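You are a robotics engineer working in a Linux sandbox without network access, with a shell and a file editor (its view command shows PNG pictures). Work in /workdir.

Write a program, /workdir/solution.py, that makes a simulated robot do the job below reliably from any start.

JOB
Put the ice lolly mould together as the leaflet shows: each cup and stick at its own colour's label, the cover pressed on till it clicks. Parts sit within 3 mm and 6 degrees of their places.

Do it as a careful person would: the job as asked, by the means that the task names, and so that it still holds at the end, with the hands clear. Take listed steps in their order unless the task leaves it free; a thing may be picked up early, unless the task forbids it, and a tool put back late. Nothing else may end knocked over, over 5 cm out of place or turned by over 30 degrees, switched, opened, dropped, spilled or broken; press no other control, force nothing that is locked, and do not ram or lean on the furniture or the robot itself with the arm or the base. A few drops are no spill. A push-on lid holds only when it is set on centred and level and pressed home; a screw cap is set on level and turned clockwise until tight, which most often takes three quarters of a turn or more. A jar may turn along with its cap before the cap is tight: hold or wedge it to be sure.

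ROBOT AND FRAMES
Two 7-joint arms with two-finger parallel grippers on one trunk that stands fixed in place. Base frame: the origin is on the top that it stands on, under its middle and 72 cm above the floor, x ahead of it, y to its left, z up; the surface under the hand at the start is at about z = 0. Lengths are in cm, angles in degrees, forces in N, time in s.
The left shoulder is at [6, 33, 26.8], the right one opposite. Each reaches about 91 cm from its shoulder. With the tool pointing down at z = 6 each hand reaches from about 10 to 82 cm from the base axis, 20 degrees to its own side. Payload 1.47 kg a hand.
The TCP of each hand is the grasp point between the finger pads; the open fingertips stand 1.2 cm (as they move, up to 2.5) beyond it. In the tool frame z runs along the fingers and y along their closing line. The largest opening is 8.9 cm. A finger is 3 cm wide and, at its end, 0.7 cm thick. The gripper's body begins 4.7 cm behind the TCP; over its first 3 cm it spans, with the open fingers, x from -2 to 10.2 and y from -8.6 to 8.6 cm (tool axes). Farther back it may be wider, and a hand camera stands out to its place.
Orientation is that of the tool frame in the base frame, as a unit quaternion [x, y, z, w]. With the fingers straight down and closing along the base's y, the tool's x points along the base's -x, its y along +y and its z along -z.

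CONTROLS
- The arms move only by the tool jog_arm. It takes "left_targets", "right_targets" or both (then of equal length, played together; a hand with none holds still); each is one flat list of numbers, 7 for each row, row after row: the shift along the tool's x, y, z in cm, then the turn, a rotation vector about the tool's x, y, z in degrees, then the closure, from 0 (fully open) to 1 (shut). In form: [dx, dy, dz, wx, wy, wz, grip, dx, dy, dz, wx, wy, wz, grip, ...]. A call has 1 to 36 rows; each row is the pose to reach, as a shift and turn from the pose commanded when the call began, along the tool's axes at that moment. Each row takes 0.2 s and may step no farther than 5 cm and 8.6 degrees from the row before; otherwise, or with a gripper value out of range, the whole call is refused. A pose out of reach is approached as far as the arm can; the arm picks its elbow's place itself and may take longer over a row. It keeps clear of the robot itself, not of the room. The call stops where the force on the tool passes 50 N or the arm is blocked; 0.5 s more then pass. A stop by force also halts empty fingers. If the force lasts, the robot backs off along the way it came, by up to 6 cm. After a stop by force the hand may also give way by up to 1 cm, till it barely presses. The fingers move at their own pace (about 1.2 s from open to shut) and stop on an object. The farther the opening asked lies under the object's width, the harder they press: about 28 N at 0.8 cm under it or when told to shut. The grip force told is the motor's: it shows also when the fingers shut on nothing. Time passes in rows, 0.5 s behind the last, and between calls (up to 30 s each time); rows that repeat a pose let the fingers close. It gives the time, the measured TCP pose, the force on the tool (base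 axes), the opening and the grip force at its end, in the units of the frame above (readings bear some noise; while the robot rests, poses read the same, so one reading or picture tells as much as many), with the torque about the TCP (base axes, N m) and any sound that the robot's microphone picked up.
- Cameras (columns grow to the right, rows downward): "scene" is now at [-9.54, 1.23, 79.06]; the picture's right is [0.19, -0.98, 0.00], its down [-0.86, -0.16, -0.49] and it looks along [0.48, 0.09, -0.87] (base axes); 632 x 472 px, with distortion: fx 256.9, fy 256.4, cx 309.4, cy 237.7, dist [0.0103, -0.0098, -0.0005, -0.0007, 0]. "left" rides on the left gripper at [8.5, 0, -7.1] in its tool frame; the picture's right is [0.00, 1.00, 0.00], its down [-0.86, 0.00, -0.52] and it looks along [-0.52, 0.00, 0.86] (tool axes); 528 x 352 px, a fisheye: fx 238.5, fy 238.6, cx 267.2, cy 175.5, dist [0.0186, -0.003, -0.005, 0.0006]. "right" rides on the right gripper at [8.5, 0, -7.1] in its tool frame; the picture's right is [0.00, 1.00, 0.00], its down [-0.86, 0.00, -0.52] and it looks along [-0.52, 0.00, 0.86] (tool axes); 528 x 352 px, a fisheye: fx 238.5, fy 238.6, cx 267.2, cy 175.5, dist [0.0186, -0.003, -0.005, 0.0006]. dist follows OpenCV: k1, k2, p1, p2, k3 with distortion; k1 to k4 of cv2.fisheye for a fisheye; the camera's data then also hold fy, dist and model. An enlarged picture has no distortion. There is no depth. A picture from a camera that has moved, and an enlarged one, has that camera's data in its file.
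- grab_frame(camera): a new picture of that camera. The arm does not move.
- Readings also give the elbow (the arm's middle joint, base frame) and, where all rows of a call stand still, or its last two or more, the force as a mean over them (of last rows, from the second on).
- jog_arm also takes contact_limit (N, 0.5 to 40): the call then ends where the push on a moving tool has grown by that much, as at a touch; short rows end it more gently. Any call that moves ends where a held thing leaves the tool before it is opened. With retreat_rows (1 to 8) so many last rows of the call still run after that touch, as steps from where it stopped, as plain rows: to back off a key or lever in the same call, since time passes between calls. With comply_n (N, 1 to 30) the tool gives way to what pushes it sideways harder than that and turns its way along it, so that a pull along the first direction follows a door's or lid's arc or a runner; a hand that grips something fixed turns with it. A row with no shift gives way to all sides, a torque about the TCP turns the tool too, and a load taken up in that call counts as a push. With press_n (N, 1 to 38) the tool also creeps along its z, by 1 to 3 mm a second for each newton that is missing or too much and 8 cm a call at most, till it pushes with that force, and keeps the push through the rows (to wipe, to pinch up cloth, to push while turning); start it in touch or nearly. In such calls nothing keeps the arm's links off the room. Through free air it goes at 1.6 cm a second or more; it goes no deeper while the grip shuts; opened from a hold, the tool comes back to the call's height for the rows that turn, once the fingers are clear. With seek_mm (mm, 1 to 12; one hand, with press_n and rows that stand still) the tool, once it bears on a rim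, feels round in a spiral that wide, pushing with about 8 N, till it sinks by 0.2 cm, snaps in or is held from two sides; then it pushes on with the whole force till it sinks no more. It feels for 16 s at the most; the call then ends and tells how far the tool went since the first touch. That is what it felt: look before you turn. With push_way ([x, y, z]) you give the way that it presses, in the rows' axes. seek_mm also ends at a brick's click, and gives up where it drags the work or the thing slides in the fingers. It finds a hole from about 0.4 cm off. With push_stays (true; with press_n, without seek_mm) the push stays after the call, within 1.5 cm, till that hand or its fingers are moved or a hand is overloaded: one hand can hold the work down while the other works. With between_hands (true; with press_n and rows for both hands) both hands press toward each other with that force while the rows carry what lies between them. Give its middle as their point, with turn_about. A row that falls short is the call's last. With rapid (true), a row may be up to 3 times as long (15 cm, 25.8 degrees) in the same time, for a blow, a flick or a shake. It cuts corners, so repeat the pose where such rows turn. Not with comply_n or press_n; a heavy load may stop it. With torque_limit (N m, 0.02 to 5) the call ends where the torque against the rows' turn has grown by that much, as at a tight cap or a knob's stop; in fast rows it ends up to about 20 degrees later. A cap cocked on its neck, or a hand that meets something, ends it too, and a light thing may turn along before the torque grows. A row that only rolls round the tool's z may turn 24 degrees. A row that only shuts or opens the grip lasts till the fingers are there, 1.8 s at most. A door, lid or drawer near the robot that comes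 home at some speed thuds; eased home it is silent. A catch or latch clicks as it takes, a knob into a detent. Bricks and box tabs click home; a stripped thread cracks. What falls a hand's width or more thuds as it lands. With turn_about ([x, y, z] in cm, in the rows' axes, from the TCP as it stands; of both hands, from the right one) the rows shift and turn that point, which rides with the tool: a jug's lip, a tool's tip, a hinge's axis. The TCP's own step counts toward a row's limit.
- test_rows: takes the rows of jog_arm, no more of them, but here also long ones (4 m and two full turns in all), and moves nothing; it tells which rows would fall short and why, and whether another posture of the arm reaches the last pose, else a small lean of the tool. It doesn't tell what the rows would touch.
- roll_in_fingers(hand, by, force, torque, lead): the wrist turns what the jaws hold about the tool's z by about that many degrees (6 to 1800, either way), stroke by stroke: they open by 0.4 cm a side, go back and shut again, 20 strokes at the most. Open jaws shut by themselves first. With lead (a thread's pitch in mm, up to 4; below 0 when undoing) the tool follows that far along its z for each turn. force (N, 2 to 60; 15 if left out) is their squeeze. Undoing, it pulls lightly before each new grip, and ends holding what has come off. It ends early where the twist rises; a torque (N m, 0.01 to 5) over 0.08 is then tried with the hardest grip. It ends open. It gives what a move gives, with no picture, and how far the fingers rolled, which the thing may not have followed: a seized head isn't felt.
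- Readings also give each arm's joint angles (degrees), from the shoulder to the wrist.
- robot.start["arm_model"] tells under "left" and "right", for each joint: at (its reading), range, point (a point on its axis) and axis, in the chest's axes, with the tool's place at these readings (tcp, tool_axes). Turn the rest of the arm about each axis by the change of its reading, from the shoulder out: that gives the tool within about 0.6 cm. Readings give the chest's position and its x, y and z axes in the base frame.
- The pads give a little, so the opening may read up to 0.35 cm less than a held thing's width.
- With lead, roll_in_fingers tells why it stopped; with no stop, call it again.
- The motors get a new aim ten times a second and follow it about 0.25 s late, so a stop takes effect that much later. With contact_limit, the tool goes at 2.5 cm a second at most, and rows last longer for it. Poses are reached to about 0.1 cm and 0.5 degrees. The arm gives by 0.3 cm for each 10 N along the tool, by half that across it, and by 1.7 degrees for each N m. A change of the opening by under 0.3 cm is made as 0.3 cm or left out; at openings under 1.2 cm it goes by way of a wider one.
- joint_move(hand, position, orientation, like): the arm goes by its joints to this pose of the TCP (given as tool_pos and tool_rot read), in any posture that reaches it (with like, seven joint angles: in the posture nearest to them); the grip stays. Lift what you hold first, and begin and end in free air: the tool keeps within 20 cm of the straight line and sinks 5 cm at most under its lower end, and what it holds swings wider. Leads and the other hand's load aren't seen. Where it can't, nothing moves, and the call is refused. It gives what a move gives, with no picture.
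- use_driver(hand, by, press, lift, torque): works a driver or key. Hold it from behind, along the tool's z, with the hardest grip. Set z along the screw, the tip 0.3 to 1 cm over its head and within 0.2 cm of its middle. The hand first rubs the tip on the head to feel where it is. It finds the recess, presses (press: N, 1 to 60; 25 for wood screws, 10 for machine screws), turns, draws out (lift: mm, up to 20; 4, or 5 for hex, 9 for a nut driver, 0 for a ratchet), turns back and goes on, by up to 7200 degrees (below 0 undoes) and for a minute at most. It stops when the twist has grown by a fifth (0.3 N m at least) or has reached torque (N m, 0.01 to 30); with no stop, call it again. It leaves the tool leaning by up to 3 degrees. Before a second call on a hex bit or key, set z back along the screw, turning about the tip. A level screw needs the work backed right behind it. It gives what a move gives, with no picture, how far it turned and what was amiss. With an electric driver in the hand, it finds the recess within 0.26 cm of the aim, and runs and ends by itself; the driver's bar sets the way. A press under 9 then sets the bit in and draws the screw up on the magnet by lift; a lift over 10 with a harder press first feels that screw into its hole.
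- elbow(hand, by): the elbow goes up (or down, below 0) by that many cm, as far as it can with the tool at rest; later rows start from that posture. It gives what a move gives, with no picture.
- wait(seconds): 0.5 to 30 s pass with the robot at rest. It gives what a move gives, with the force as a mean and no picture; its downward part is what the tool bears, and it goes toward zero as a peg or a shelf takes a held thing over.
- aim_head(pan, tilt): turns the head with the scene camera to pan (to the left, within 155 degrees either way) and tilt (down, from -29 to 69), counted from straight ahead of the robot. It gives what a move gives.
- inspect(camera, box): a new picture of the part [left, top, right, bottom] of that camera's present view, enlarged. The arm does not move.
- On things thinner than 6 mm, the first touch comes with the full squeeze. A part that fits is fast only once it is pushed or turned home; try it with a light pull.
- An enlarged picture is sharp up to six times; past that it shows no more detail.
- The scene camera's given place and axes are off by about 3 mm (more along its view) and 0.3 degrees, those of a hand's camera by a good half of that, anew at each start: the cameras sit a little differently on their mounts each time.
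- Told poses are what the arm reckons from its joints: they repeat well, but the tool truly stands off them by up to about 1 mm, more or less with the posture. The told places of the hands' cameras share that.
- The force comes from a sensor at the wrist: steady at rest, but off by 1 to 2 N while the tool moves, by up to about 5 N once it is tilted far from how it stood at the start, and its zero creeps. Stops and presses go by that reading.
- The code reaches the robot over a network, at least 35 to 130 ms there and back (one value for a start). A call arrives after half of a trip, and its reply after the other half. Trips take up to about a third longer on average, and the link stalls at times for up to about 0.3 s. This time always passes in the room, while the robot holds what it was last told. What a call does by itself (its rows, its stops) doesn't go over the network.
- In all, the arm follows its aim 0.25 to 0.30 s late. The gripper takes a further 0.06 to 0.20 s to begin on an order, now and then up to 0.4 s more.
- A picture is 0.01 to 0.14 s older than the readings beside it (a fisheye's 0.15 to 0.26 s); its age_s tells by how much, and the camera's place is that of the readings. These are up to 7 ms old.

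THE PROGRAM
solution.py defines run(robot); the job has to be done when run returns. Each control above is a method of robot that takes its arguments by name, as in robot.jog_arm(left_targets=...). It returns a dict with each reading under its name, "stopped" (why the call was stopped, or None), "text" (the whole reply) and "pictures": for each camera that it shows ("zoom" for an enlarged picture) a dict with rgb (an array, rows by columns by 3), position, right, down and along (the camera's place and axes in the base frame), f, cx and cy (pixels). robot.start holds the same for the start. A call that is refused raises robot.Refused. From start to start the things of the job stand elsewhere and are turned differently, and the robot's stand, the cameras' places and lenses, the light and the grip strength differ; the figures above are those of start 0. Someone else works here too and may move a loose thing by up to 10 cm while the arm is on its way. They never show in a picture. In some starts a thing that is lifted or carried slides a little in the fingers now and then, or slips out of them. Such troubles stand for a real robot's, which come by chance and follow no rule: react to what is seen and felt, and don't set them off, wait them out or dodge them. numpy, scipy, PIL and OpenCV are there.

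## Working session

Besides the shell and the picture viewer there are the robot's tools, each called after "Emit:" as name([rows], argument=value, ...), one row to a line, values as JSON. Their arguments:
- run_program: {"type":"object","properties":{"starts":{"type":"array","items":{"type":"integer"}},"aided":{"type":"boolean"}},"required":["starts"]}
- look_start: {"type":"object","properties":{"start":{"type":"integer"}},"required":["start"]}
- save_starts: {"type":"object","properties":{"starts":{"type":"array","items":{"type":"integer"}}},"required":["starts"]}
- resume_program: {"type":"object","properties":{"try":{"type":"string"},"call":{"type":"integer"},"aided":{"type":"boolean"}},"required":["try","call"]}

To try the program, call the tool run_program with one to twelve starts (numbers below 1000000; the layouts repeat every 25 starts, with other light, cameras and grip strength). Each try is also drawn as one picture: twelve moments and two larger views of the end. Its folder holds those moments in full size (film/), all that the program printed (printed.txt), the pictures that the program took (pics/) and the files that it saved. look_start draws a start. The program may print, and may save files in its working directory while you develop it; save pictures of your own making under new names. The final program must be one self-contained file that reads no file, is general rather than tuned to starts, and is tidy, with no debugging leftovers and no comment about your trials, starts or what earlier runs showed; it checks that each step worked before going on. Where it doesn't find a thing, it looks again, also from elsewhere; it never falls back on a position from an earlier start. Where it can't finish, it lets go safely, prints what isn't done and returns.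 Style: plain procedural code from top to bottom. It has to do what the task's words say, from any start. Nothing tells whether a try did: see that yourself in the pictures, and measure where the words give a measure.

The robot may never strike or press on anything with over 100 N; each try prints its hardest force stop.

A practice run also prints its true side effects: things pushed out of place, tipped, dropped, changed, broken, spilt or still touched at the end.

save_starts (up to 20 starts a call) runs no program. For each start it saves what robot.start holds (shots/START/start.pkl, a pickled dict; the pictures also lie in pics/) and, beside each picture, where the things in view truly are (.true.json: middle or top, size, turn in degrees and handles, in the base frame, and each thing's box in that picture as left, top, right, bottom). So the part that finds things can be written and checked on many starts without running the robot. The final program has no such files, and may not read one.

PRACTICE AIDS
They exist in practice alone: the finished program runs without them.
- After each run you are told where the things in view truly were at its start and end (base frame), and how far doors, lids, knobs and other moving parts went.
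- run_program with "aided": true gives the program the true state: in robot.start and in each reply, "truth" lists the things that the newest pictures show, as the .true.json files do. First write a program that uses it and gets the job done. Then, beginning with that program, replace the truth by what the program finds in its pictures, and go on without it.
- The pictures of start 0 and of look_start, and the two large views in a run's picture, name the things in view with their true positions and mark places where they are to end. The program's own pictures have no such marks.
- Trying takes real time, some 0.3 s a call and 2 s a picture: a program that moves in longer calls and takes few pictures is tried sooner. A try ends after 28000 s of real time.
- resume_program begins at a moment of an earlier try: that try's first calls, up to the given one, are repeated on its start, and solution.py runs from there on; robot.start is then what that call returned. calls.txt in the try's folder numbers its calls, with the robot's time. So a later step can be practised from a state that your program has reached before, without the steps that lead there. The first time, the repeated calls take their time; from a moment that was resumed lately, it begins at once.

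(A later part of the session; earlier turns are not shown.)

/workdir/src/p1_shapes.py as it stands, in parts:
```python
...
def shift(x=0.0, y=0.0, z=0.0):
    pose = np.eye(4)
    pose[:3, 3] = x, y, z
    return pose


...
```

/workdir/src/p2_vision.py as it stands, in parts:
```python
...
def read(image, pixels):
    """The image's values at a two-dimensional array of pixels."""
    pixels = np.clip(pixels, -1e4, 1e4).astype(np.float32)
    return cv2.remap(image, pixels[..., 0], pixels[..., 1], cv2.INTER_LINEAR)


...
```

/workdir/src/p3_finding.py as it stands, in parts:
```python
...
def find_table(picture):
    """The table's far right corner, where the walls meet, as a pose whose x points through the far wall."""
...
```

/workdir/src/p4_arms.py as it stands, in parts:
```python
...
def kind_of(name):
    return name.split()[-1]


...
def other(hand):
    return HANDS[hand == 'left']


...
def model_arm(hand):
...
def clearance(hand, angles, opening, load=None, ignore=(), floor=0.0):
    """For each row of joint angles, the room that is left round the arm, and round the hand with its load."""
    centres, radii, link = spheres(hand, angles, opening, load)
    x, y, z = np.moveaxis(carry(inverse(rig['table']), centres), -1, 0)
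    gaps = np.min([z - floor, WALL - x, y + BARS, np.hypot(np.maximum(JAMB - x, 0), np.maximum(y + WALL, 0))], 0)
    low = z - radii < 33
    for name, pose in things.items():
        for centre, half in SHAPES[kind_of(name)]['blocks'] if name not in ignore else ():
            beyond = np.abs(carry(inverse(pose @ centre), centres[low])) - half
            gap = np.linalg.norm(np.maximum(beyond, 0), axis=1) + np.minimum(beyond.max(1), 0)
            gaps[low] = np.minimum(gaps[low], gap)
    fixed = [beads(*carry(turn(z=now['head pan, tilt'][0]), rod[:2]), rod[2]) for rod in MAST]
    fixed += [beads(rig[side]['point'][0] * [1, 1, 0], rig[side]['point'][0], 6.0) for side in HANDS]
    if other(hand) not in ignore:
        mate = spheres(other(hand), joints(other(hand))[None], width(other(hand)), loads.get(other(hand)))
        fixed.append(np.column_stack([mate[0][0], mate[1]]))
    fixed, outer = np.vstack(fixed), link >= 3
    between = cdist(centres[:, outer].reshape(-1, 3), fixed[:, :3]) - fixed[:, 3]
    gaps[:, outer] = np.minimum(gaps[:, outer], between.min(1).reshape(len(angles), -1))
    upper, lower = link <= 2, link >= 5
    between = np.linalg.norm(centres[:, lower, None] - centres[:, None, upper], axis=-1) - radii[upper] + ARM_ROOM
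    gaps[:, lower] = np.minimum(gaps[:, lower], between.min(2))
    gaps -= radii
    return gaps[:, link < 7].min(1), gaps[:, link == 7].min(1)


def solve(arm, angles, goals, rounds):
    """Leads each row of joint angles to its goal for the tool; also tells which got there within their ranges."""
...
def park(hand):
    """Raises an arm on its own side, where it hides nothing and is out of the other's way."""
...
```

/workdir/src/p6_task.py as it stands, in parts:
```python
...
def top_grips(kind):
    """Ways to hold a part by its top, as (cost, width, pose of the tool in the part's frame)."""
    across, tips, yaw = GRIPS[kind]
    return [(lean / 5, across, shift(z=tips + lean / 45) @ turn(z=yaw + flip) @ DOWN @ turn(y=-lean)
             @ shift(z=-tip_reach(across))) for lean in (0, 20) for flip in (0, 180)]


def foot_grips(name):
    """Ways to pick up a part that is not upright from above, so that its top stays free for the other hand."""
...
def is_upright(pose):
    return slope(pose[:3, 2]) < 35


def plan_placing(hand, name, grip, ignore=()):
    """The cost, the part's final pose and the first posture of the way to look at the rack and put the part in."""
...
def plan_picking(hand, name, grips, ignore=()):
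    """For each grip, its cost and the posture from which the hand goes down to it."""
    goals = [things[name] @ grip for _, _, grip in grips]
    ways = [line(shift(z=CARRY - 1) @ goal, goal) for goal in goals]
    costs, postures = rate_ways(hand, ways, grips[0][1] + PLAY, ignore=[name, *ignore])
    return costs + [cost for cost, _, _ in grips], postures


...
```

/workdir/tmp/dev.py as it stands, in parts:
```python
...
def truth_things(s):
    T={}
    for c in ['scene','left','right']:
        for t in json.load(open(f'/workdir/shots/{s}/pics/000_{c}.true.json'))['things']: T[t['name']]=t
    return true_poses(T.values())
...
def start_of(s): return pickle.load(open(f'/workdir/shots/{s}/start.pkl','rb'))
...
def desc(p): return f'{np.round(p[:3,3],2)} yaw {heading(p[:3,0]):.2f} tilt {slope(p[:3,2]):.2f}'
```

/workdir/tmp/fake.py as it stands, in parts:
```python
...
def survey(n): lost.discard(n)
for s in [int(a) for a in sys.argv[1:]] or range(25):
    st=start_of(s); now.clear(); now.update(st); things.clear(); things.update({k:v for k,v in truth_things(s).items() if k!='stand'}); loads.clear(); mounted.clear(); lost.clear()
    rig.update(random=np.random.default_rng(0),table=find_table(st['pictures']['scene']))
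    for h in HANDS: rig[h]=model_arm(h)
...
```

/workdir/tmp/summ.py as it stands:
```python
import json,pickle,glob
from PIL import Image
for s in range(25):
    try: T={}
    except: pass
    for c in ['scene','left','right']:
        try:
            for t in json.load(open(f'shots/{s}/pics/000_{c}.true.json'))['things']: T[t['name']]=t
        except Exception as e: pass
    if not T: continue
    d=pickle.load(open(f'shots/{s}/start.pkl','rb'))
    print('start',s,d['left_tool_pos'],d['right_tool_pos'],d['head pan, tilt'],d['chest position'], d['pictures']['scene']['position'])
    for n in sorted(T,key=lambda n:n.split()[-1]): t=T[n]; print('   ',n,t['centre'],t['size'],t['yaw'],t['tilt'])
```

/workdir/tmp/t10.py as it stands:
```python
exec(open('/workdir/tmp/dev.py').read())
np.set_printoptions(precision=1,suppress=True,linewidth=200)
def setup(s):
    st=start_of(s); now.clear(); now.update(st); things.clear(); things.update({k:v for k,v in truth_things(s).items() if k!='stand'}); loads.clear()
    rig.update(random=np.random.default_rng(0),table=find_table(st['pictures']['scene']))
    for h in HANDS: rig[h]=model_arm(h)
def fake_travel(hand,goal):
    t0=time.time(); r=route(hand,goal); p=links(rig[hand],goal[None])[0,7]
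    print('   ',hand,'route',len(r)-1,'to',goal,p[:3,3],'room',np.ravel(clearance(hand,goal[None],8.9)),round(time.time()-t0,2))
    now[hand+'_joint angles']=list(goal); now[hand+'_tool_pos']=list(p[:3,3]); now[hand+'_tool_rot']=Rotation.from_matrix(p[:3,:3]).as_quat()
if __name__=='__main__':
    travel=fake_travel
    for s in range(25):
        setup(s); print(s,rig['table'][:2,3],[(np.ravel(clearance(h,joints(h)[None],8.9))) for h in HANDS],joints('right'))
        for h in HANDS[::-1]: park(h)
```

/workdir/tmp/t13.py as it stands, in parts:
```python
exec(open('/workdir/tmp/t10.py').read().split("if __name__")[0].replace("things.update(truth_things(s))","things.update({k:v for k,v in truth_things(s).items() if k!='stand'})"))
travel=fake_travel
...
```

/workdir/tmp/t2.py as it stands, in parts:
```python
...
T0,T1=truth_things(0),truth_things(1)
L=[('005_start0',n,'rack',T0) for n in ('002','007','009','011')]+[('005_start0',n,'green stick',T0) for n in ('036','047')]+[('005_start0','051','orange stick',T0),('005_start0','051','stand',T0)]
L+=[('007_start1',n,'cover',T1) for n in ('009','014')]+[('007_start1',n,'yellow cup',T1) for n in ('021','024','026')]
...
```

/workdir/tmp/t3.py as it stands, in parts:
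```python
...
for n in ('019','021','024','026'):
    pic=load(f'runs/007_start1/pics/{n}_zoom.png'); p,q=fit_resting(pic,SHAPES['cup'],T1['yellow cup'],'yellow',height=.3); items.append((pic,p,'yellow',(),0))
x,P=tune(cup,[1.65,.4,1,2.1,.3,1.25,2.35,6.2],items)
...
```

```bash
cd /workdir; cat tmp/f1.txt | tail -8 | cut -c1-200; cat > tmp/t14.py <<'E'
exec(open('/workdir/tmp/t10.py').read().split("if __name__")[0])
def why(s,name):
    setup(s); print('start',s,name,desc(things[name]),'pan',now['head pan, tilt'],'table',rig['table'][:2,3])
    grips=top_grips(kind_of(name)) if is_upright(things[name]) else foot_grips(name)
    for hand in HANDS:
        for c,across,g in grips:
            goal=things[name]@g; N=200
            seeds=np.random.default_rng(0).normal(size=(N,7))*[50,40,50,30,60,30,100]+[0,-10,0,130,0,60,0]
            q,ok=solve(rig[hand],seeds,np.repeat(goal[None],N,0),40)
            if not ok.any(): print('  ',hand,c,'no ik',goal[:3,0]); continue
            a,h=clearance(hand,q[ok],across+2,None,[name,other(hand)])
            k=np.argmax(a); q2,ok2=solve(rig[hand],q[ok][k:k+1],(shift(z=13.5)@goal)[None],10); a2,h2=clearance(hand,q2,across+2,None,[name,other(hand)])
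            blockers=[n for n in things if n!=name and clearance(hand,q[ok][k:k+1],across+2,None,[name,other(hand),n])[1][0]>h[k]+.01]
            print('  ',hand,c,'camdir',goal[:3,0],'n',ok.sum(),'arm',a.max().round(1),'hand',h[k].round(1),blockers,'q',q[ok][k],'top',ok2,a2,h2)
why(6,'cover'); why(6,'yellow stick'); why(6,'orange stick'); why(13,'yellow cup'); why(22,'orange stick')
print({k:desc(v) for k,v in truth_things(6).items()})
E
python tmp/t14.py | cut -c1-220
```

```text
Trying again: neither hand can get at the orange stick.
Trying again: neither hand can get at the orange stick.
   FAIL orange stick neither hand can get at the orange stick
6 left left yellowC:l0 purpleC:l0 greenC:l0 orangeC:l0 greenS:l0 71 18
   long route right 4
Trying again: the right arm finds no free way.
   long route right 5
7 left left yellowC:l0 purpleC:l0 greenC:l0 orangeC:l0 cover:l20 yellowS:l0 purpleS:r0 purpleS:l16 greenS:l0 orangeS:l0 130 10
start 6 cover [14.8 20.6  0. ] yaw 38.00 tilt 0.00 pan [1.4, 66.8] table [ 10.8 -69.7]
   left 0.0 camdir [0.8 0.6 0. ] n 5 arm 3.5 hand 0.9 [] q [119.8 -10.7 -54.9 164.2 157.6 -23.6 -56. ] top [ True] [4.8] [0.6]
   left 0.0 camdir [-0.8 -0.6  0. ] n 3 arm -1.5 hand 0.9 [] q [-64.9   9.5 128.3 163.8 160.9 -23.2 119.3] top [ True] [1.7] [0.5]
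   left 4.0 camdir [ 0.7  0.6 -0.3] n 1 arm 4.8 hand 1.0 [] q [  11.6    5.1    0.1  161.3 -149.1  -30.5 -159.3] top [ True] [5.6] [0.7]
   left 4.0 camdir [-0.7 -0.6 -0.3] n 6 arm 3.3 hand 1.3 [] q [ 163.3   65.6  -97.4  166.3 -117.8  -52.6   43.2] top [False] [5.3] [1.1]
   right 0.0 camdir [0.8 0.6 0. ] n 144 arm 3.7 hand 0.9 [] q [ 24.4  60.2  68.8 106.3 -64.3  63.8  81. ] top [ True] [4.9] [0.6]
   right 0.0 camdir [-0.8 -0.6  0. ] n 102 arm 3.7 hand 0.9 [] q [ 25.2  58.7  67.4 106.4 -62.8  62.6 -99.6] top [ True] [4.8] [0.6]
   right 4.0 camdir [ 0.7  0.6 -0.3] n 149 arm 4.8 hand 1.0 [] q [-153.3  -78.5 -101.1   86.2  -58.4   86.3   70.4] top [ True] [5.6] [0.7]
   right 4.0 camdir [-0.7 -0.6 -0.3] n 102 arm 5.4 hand 1.3 [] q [ 71.4  25.7  11.6 122.4 -48.5  25.2 -93.5] top [ True] [6.1] [1.1]
start 6 yellow stick [  8.1 -10.5   0.6] yaw -139.00 tilt 0.00 pan [1.4, 66.8] table [ 10.8 -69.7]
   left 0.0 camdir [ 0.7 -0.8  0. ] n 145 arm 6.8 hand 0.8 ['orange stick'] q [  6.9  59.   90.2 129.2 -64.9  71.2  82.9] top [ True] [9.3] [7.1]
   left 0.0 camdir [-0.7  0.8  0. ] n 88 arm 6.9 hand -1.0 [] q [   6.9   49.1   86.9  130.   -57.8   63.2 -101.1] top [ True] [9.3] [1.5]
   left 4.0 camdir [ 0.6 -0.7 -0.3] n 157 arm 6.6 hand 1.0 ['orange stick'] q [-165.5  -82.1  -85.4  111.   -61.4   95.7   78.2] top [ True] [10.6] [7.7]
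   left 4.0 camdir [-0.6  0.7 -0.3] n 80 arm -0.7 hand -4.5 [] q [  0.7  32.8  92.1 142.8 -72.7  48.  -83.7] top [ True] [2.5] [-1.8]
   right 0.0 camdir [ 0.7 -0.8  0. ] n 114 arm 4.9 hand 0.8 ['orange stick'] q [ 86.  -39.8  -1.7 174.8  -1.6  45.  134.9] top [ True] [1.9] [7.1]
   right 0.0 camdir [-0.7  0.8  0. ] n 123 arm 4.9 hand -1.0 [] q [ 90.8 -40.   -8.1 174.6  -7.3  45.3 -41.3] top [ True] [3.5] [1.5]
   right 4.0 camdir [ 0.6 -0.7 -0.3] n 24 arm 6.6 hand 1.0 ['orange stick'] q [  60.6  -12.6   -9.4  159.6 -146.8  -33.6 -107.5] top [ True] [7.8] [7.7]
   right 4.0 camdir [-0.6  0.7 -0.3] n 116 arm -0.7 hand -4.5 [] q [-14.3  53.9 111.4 155.7 -52.4  85.2   9. ] top [ True] [2.5] [-1.8]
start 6 orange stick [  4.3 -13.7   0.6] yaw -139.00 tilt 0.00 pan [1.4, 66.8] table [ 10.8 -69.7]
   left 0.0 camdir [ 0.7 -0.8  0. ] n 144 arm 6.8 hand 0.8 ['yellow stick'] q [ 17.8  57.1  86.  122.6 -63.1  70.   85.4] top [ True] [8.6] [4.7]
   left 0.0 camdir [-0.7  0.8  0. ] n 92 arm 6.8 hand -0.1 [] q [-161.8  -76.7  -85.4  121.3  -76.3   87.   -89.4] top [ True] [8.7] [0.8]
   left 4.0 camdir [ 0.6 -0.7 -0.3] n 148 arm 2.3 hand 0.9 ['yellow stick'] q [ 29.9 108.  113.2 102.9 -81.7 118.6  87.1] top [ True] [7.2] [2.9]
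   left 4.0 camdir [-0.6  0.7 -0.3] n 87 arm -1.8 hand -2.0 [] q [-163.4  -72.2  -84.4  134.5  -92.9   86.   -76.2] top [ True] [0.5] [-2.1]
   right 0.0 camdir [ 0.7 -0.8  0. ] n 59 arm 0.5 hand 0.8 ['yellow stick'] q [  13.2  -33.9   62.3  157.4 -138.4  -48.2  -90.7] top [ True] [3.6] [1.6]
   right 0.0 camdir [-0.7  0.8  0. ] n 73 arm 0.8 hand -0.1 [] q [  43.6  -15.    43.5  153.6 -163.5  -38.6  122. ] top [ True] [4.6] [0.8]
   right 4.0 camdir [ 0.6 -0.7 -0.3] n 7 arm 2.3 hand 0.9 ['yellow stick'] q [-106.9   23.4  166.2  166.8 -154.   -31.9  -92.7] top [False] [4.6] [2.9]
   right 4.0 camdir [-0.6  0.7 -0.3] n 111 arm -1.8 hand -2.0 [] q [-11.   56.5 115.2 160.1 -49.1  85.7  16.9] top [ True] [0.5] [-2.1]
start 13 yellow cup [62.  28.8  0. ] yaw 164.00 tilt 0.00 pan [-4.2, 57.4] table [ 74.  -62.5]
   left 0.0 camdir [-1.   0.3  0. ] n 102 arm 0.1 hand -2.7 ['leaflet'] q [ 13.7  27.3 -10.5 105.1   6.4  48.2 164.1] top [False] [7.9] [-0.7]
   left 0.0 camdir [ 1.  -0.3  0. ] n 179 arm 0.1 hand -2.7 ['leaflet'] q [  1.4  26.9   3.2 105.2  -1.9  47.9 -10.4] top [ True] [7.9] [-0.7]
   left 4.0 camdir [-0.9  0.3 -0.3] n 131 arm 3.8 hand -2.1 ['leaflet'] q [ 44.8  23.9 -40.7 123.7  47.1  24.3 132.1] top [ True] [9.3] [1.2]
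   left 4.0 camdir [ 0.9 -0.3 -0.3] n 178 arm -1.4 hand -2.9 ['leaflet'] q [ 7.5 44.2 -2.5 74.1 -1.9 81.4 -9.9] top [ True] [-1.4] [-1.7]
   right 0.0 no ik [-1.   0.3  0. ]
   right 0.0 no ik [ 1.  -0.3  0. ]
   right 4.0 no ik [-0.9  0.3 -0.3]
   right 4.0 no ik [ 0.9 -0.3 -0.3]
start 22 orange stick [ 19.6 -32.9   2.7] yaw -30.00 tilt 104.00 pan [-0.5, 64.3] table [ 75. -63.]
   left 0.0 camdir [ 0.9 -0.5  0. ] n 153 arm 4.3 hand 1.0 [] q [ 50.8  70.7  54.5  58.2 -53.4  73.   67.2] top [ True] [5.6] [3.6]
   left 0.0 camdir [-0.9  0.5 -0. ] n 143 arm 4.3 hand -0.5 [] q [  50.4   71.2   55.8   58.2  -54.8   73.7 -112.4] top [ True] [5.6] [-0.3]
   left 4.0 no ik [ 0.8 -0.5 -0.3]
   left 4.0 camdir [-0.8  0.5 -0.3] n 118 arm -3.3 hand -1.3 [] q [ -60.9  -63.4  126.5   83.5   43.3   43.6 -149. ] top [ True] [-1.4] [-1.8]
   right 0.0 camdir [ 0.9 -0.5  0. ] n 5 arm 3.4 hand 1.0 [] q [ 86.6 -34.2 -69.6 169.5 123.1 -39.  -79.2] top [ True] [1.8] [3.2]
   right 0.0 camdir [-0.9  0.5 -0. ] n 9 arm 3.9 hand -0.5 [] q [ 62.5 -11.5 -56.1 163.2 156.9 -25.   58.1] top [ True] [5.5] [-0.3]
   right 4.0 camdir [ 0.8 -0.5 -0.3] n 169 arm 8.7 hand 1.0 [] q [  33.5   23.4  -56.3  147.1 -149.1  -45.1  159.1] top [False] [8.2] [7.3]
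   right 4.0 camdir [-0.8  0.5 -0.3] n 4 arm -3.4 hand -1.3 [] q [ 14.1 -20.8  37.5 178.8 152.9 -16.1 106.1] top [ True] [0.2] [-1.8]
{'rack': '[28.4 -8.1  0. ] yaw -137.00 tilt 0.00', 'orange cup': '[42.8 30.9  0. ] yaw -103.00 tilt 0.00', 'orange stick': '[  4.3 -13.7   0.6] yaw -139.00 tilt 0.00', 'green cup': '[42.6  7.3  0. ] yaw 42.00 tilt 0.00',
```

```bash
cd /workdir; cat >> tmp/t14.py <<'E'
E
cat > tmp/t15.py <<'E'
exec(open('/workdir/tmp/fake.py').read().split("for s in [int")[0])
def prep(s):
    st=start_of(s); now.clear(); now.update(st); things.clear(); things.update({k:v for k,v in truth_things(s).items() if k!='stand'}); loads.clear(); mounted.clear(); lost.clear()
    rig.update(random=np.random.default_rng(0),table=find_table(st['pictures']['scene']))
    for h in HANDS: rig[h]=model_arm(h)
    places['cover']=shift(z=7)
    for c,x in zip(('orange','green','purple','yellow'),HOLES): places[c+' cup']=shift(x,0,.8); places[c+' stick']=shift(x,0,3.75)
    for h in HANDS: park(h)
def why(s,name):
    prep(s); print('start',s,name,desc(things[name]))
    grips=top_grips(kind_of(name)) if is_upright(things[name]) else foot_grips(name)
    for hand in HANDS:
        print(hand,'pick',plan_picking(hand,name,grips)[0],'alone',plan_picking(hand,name,grips,[other(hand)])[0],'place',[plan_placing(hand,name,g)[0] for _,_,g in top_grips(kind_of(name))[::2]])
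        for c,across,g in grips:
            goal=things[name]@g; N=400
            seeds=np.random.default_rng(0).normal(size=(N,7))*[50,40,50,30,80,50,100]+[0,-10,0,130,0,40,0]
            q,ok=solve(rig[hand],seeds,np.repeat((shift(z=13.5)@goal)[None],N,0),40); q=q[ok]; room=np.full(len(q),9.); n0=len(q); q0=q
            for z in (13.5,9,4.5,0):
                if not len(q): break
                q,ok=solve(rig[hand],q,np.repeat((shift(z=z)@goal)[None],len(q),0),6)
                a,h=clearance(hand,q,across+2,None,[name]); room=np.minimum(room,np.minimum(a,h))
                q,room,q0=q[ok],room[ok],q0[ok]
            if len(q): print('    ',c,goal[:3,0],n0,len(q),(room>0.1).sum(),room.max().round(1),q0[room.argmax()],q[room.argmax()])
if __name__=='__main__':
  why(6,'cover'); why(6,'yellow stick'); why(6,'orange stick'); why(22,'orange stick')
E
python tmp/t15.py | cut -c1-220; python tmp/summ.py 2>/dev/null | grep -A14 '^start 6\|^6 ' | head -20 | cut -c1-250
```

```text
start 6 cover [14.8 20.6  0. ] yaw 38.00 tilt 0.00
left pick [inf inf inf inf] alone [inf inf inf inf] place [np.float64(3.7941063313425847), np.float64(4.463435013369157)]
     0.0 [0.8 0.6 0. ] 235 13 5 0.6 [138.9 -59.5 -45.2 160.5 140.4 -74.  -17.3] [148.3 -40.8 -71.7 172.4 116.  -43.7  -4.1]
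     0.0 [-0.8 -0.6  0. ] 227 18 2 0.6 [109.7 -39.5 -33.9 156.8 155.9 -59.9 133. ] [123.4 -12.2 -57.3 164.7 154.3 -24.1 128.4]
     4.0 [ 0.7  0.6 -0.3] 278 16 10 0.7 [  -7.1  -23.1   20.4  155.5 -154.2  -62.7 -146.5] [  -8.9    5.7   21.6  160.8 -152.3  -29.7 -155.1]
     4.0 [-0.7 -0.6 -0.3] 187 20 7 1.1 [ 95.2 -19.5  -5.2 153.4 160.1 -60.4 140.6] [ 96.4   6.3  -1.6 159.5 151.5 -31.2 159.5]
right pick [inf inf inf inf] alone [ 6.5  7.4 10.4 11.3] place [np.float64(4.146750533945617), np.float64(3.9718395248296234)]
     0.0 [0.8 0.6 0. ] 265 255 0 -4.8 [ 20.2  74.8  99.2  99.8 -73.4  96.1  84.2] [ 19.3  83.9  87.  105.  -84.8  85.5  86. ]
     0.0 [-0.8 -0.6  0. ] 190 166 0 -4.9 [-155.6  -89.7  -69.4   99.1  -86.3  110.3  -93.7] [-159.8 -100.2  -81.7  105.   -97.8  100.6  -94.3]
     4.0 [ 0.7  0.6 -0.3] 267 252 0 -2.9 [59.8 32.6 20.5 83.3  2.1 81.1 40.2] [60.8 42.7 18.7 90.3 -0.2 64.5 38.7]
     4.0 [-0.7 -0.6 -0.3] 194 188 0 -4.4 [  56.4   10.1   29.9  120.8  -31.    40.7 -110.5] [ 63.   26.9  20.5 121.7 -54.2  28.1 -90. ]
start 6 yellow stick [  8.1 -10.5   0.6] yaw -139.00 tilt 0.00
left pick [inf inf inf inf] alone [6.2 inf 9.6 inf] place [np.float64(3.4802430523991097), np.float64(4.398375399384948)]
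     0.0 [ 0.7 -0.8  0. ] 255 243 0 -0.4 [ 15.2 -17.4  66.6 123.4  17.6  64.7  24.1] [-25.8 -15.1 112.7 134.   21.   42.   22.8]
     0.0 [-0.7  0.8  0. ] 177 143 0 -1.0 [   8.1  -23.4   71.3  122.9   24.1   67.  -161.1] [ -21.1  -19.2  107.7  133.5   27.    43.7 -161.7]
     4.0 [ 0.6 -0.7 -0.3] 265 244 0 -2.5 [-156.8  -86.6  -63.7   99.3  -59.6  118.3   86.2] [-162.5  -98.5  -75.4  109.7  -72.6  110.1   83.3]
     4.0 [-0.6  0.7 -0.3] 156 148 0 -4.5 [  65.9  -19.6   26.   139.8   -7.2   43.3 -132.7] [  55.3   -1.4   34.6  147.5  -34.5   21.8 -108.2]
right pick [ 6.5  inf 15.9  inf] alone [6.6 inf inf inf] place [np.float64(5.060733859999997), np.float64(5.074981087710039)]
     0.0 [ 0.7 -0.8  0. ] 213 182 25 0.8 [ 83.5 -52.7   1.  157.5   0.8  75.1 132.9] [ 83.7 -39.8   1.4 174.8   1.3  45.  132.9]
     0.0 [-0.7  0.8  0. ] 224 196 0 -1.0 [  25.3  -27.4   42.4  136.1 -160.2  -66.3  105.1] [  15.4  -10.2   62.8  147.  -165.4  -38.6  115.4]
     4.0 [ 0.6 -0.7 -0.3] 244 75 18 1.0 [  77.7  -29.   -13.3  144.1 -165.9  -56.5  -72.4] [  85.4  -14.2  -30.3  158.2 -155.9  -31.2  -95.8]
     4.0 [-0.6  0.7 -0.3] 203 184 0 -4.5 [-25.6  50.3 136.7 143.2 -32.8  99.9  -1.2] [-22.3  41.8 117.7 157.  -45.   75.6   1.7]
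start 6 orange stick [  4.3 -13.7   0.6] yaw -139.00 tilt 0.00
left pick [inf inf inf inf] alone [ 6.5  inf 10.4  inf] place [np.float64(3.743770150830562), np.float64(4.5134451674677365)]
     0.0 [ 0.7 -0.8  0. ] 250 235 0 -5.0 [ 55.7  -0.4  36.3 117.4   0.3  62.9  42.9] [ 57.7  13.3  34.9 127.6 -11.4  42.   51.4]
     0.0 [-0.7  0.8  0. ] 166 148 0 -1.1 [ -50.     0.4  142.1  117.3   -0.2   63.  -136.8] [ -52.1  -13.6  143.6  127.5   12.    42.1 -145.7]
     4.0 [ 0.6 -0.7 -0.3] 259 241 0 -7.3 [ 28.3  77.9 108.6  93.8 -55.2 110.5  84.1] [ 24.2  88.4  97.9 104.1 -66.5 100.3  82.7]
     4.0 [-0.6  0.7 -0.3] 172 159 0 -2.4 [-159.1  -76.5  -63.7  125.6  -83.4  106.2  -81.5] [-162.   -83.9  -81.1  134.7  -98.8   96.7  -77.1]
right pick [ inf  inf 16.8  inf] alone [inf inf inf inf] place [np.float64(3.477455637648326), np.float64(5.074981087710039)]
     0.0 [ 0.7 -0.8  0. ] 187 108 10 0.8 [  39.8  -33.8   35.5  141.9 -159.6  -68.   -68.5] [  34.3  -18.2   50.3  154.2 -158.   -39.7  -65.1]
     0.0 [-0.7  0.8  0. ] 197 113 0 -0.1 [  47.5  -30.8   31.3  141.4 -163.1  -66.6  117.2] [  43.4  -15.    43.6  153.6 -163.4  -38.6  121.9]
     4.0 [ 0.6 -0.7 -0.3] 213 24 13 0.9 [  76.1  -38.8   -6.   150.6 -164.2  -58.7  -67.1] [  82.9  -24.3  -20.4  166.1 -159.7  -30.6  -84.3]
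     4.0 [-0.6  0.7 -0.3] 197 171 0 -2.4 [ 62.4 -49.7  34.6 148.9  11.1  89.8 -49.1] [ 61.1 -37.7  48.2 164.   18.6  62.9 -43.9]
start 22 orange stick [ 19.6 -32.9   2.7] yaw -30.00 tilt 104.00
left pick [inf inf inf inf] alone [6.1 inf inf inf] place [np.float64(2.807145781601746), np.float64(3.602680168292842)]
     0.0 [ 0.9 -0.5  0. ] 272 264 3 0.3 [ 51.1  73.4  85.2  45.9 -74.7  98.1  67.5] [ 45.7  83.7  80.9  56.7 -79.7  85.8  71.6]
     0.0 [-0.9  0.5 -0. ] 264 254 0 -3.6 [-121.5  -57.8 -136.7   48.7  -35.8   83.6 -120.2] [-124.2  -65.1 -139.4   59.4  -39.7   67.8 -116.8]
     4.0 [-0.8  0.5 -0.3] 244 223 0 -7.0 [ 39.4  64.3  79.3  76.4 -82.5  84.2 -95.8] [ 39.6  73.8  71.1  80.5 -91.   74.1 -89.6]
right pick [13.7  inf  8.5  inf] alone [inf inf 8.5 inf] place [np.float64(3.4149276590862794), np.float64(3.4481538359625166)]
     0.0 [ 0.9 -0.5  0. ] 285 15 7 1.0 [  55.   -40.1  -36.3  155.5  154.3  -61.3 -111.4] [  69.   -14.2  -60.5  163.8  151.2  -26.2 -114.5]
     0.0 [-0.9  0.5 -0. ] 202 17 0 -0.5 [ 75.9 -54.6 -44.5 158.3 142.8 -71.1  90. ] [ 86.4 -34.2 -69.4 169.7 123.  -39.  101. ]
     4.0 [ 0.8 -0.5 -0.3] 299 291 274 1.0 [ 30.  -56.  -39.  160.  -18.7  86.3  44.2] [ 36.  -33.5 -60.3 171.3 -30.   52.4  39.2]
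     4.0 [-0.8  0.5 -0.3] 27 7 0 -3.4 [ 29.9 -47.8   3.2 165.7 161.  -54.1  72.4] [ 11.8 -21.2  38.4 178.5 154.8 -15.8 102.8]
start 6 [46.25, -0.69, 29.11] [25.41, -38.62, 32.97] [1.4, 66.8] [0.0, -0.0, 26.79] [-10.15   0.14  78.42]
    lolly mould cover [14.8, 20.6, 1.0] [23.4, 5.6, 1.9] 38.0 0
    orange lolly cup [42.8, 30.9, 3.8] [3.3, 5.5, 7.6] -103.0 0
    green lolly cup [42.6, 7.3, 3.8] [3.3, 5.5, 7.6] 42.0 0
    purple lolly cup [36.3, 22.5, 3.8] [3.3, 5.5, 7.6] -175.0 0
    yellow lolly cup [47.2, 19.7, 3.8] [3.3, 5.5, 7.6] 41.0 0
    leaflet [45.7, -15.1, 13.3] [42.0, 19.3, 26.5] -136.0 0
    ice lolly rack [28.4, -8.1, 4.7] [24.0, 9.6, 9.4] -137.0 0
    wooden drying stand [6.2, -12.1, 2.9] [21.0, 8.0, 5.8] -139.0 0
    orange lolly stick [4.3, -13.7, 5.2] [2.8, 4.8, 9.2] -139.0 0
    green lolly stick [11.9, -7.2, 5.2] [2.8, 4.8, 9.2] -139.0 0
    yellow lolly stick [8.1, -10.5, 5.2] [2.8, 4.8, 9.2] -139.0 0
start 7 [43.13, 16.84, 29.82] [41.07, -21.16, 29.17] [7.0, 61.2] [0.0, 0.01, 26.78] [-9.53  0.8  79.02]
    lolly mould cover [17.8, 16.9, 1.0] [23.4, 5.6, 1.9] 80.0 0
    orange lolly cup [42.1, 43.1, 3.8] [3.3, 5.5, 7.6] -72.0 0
```

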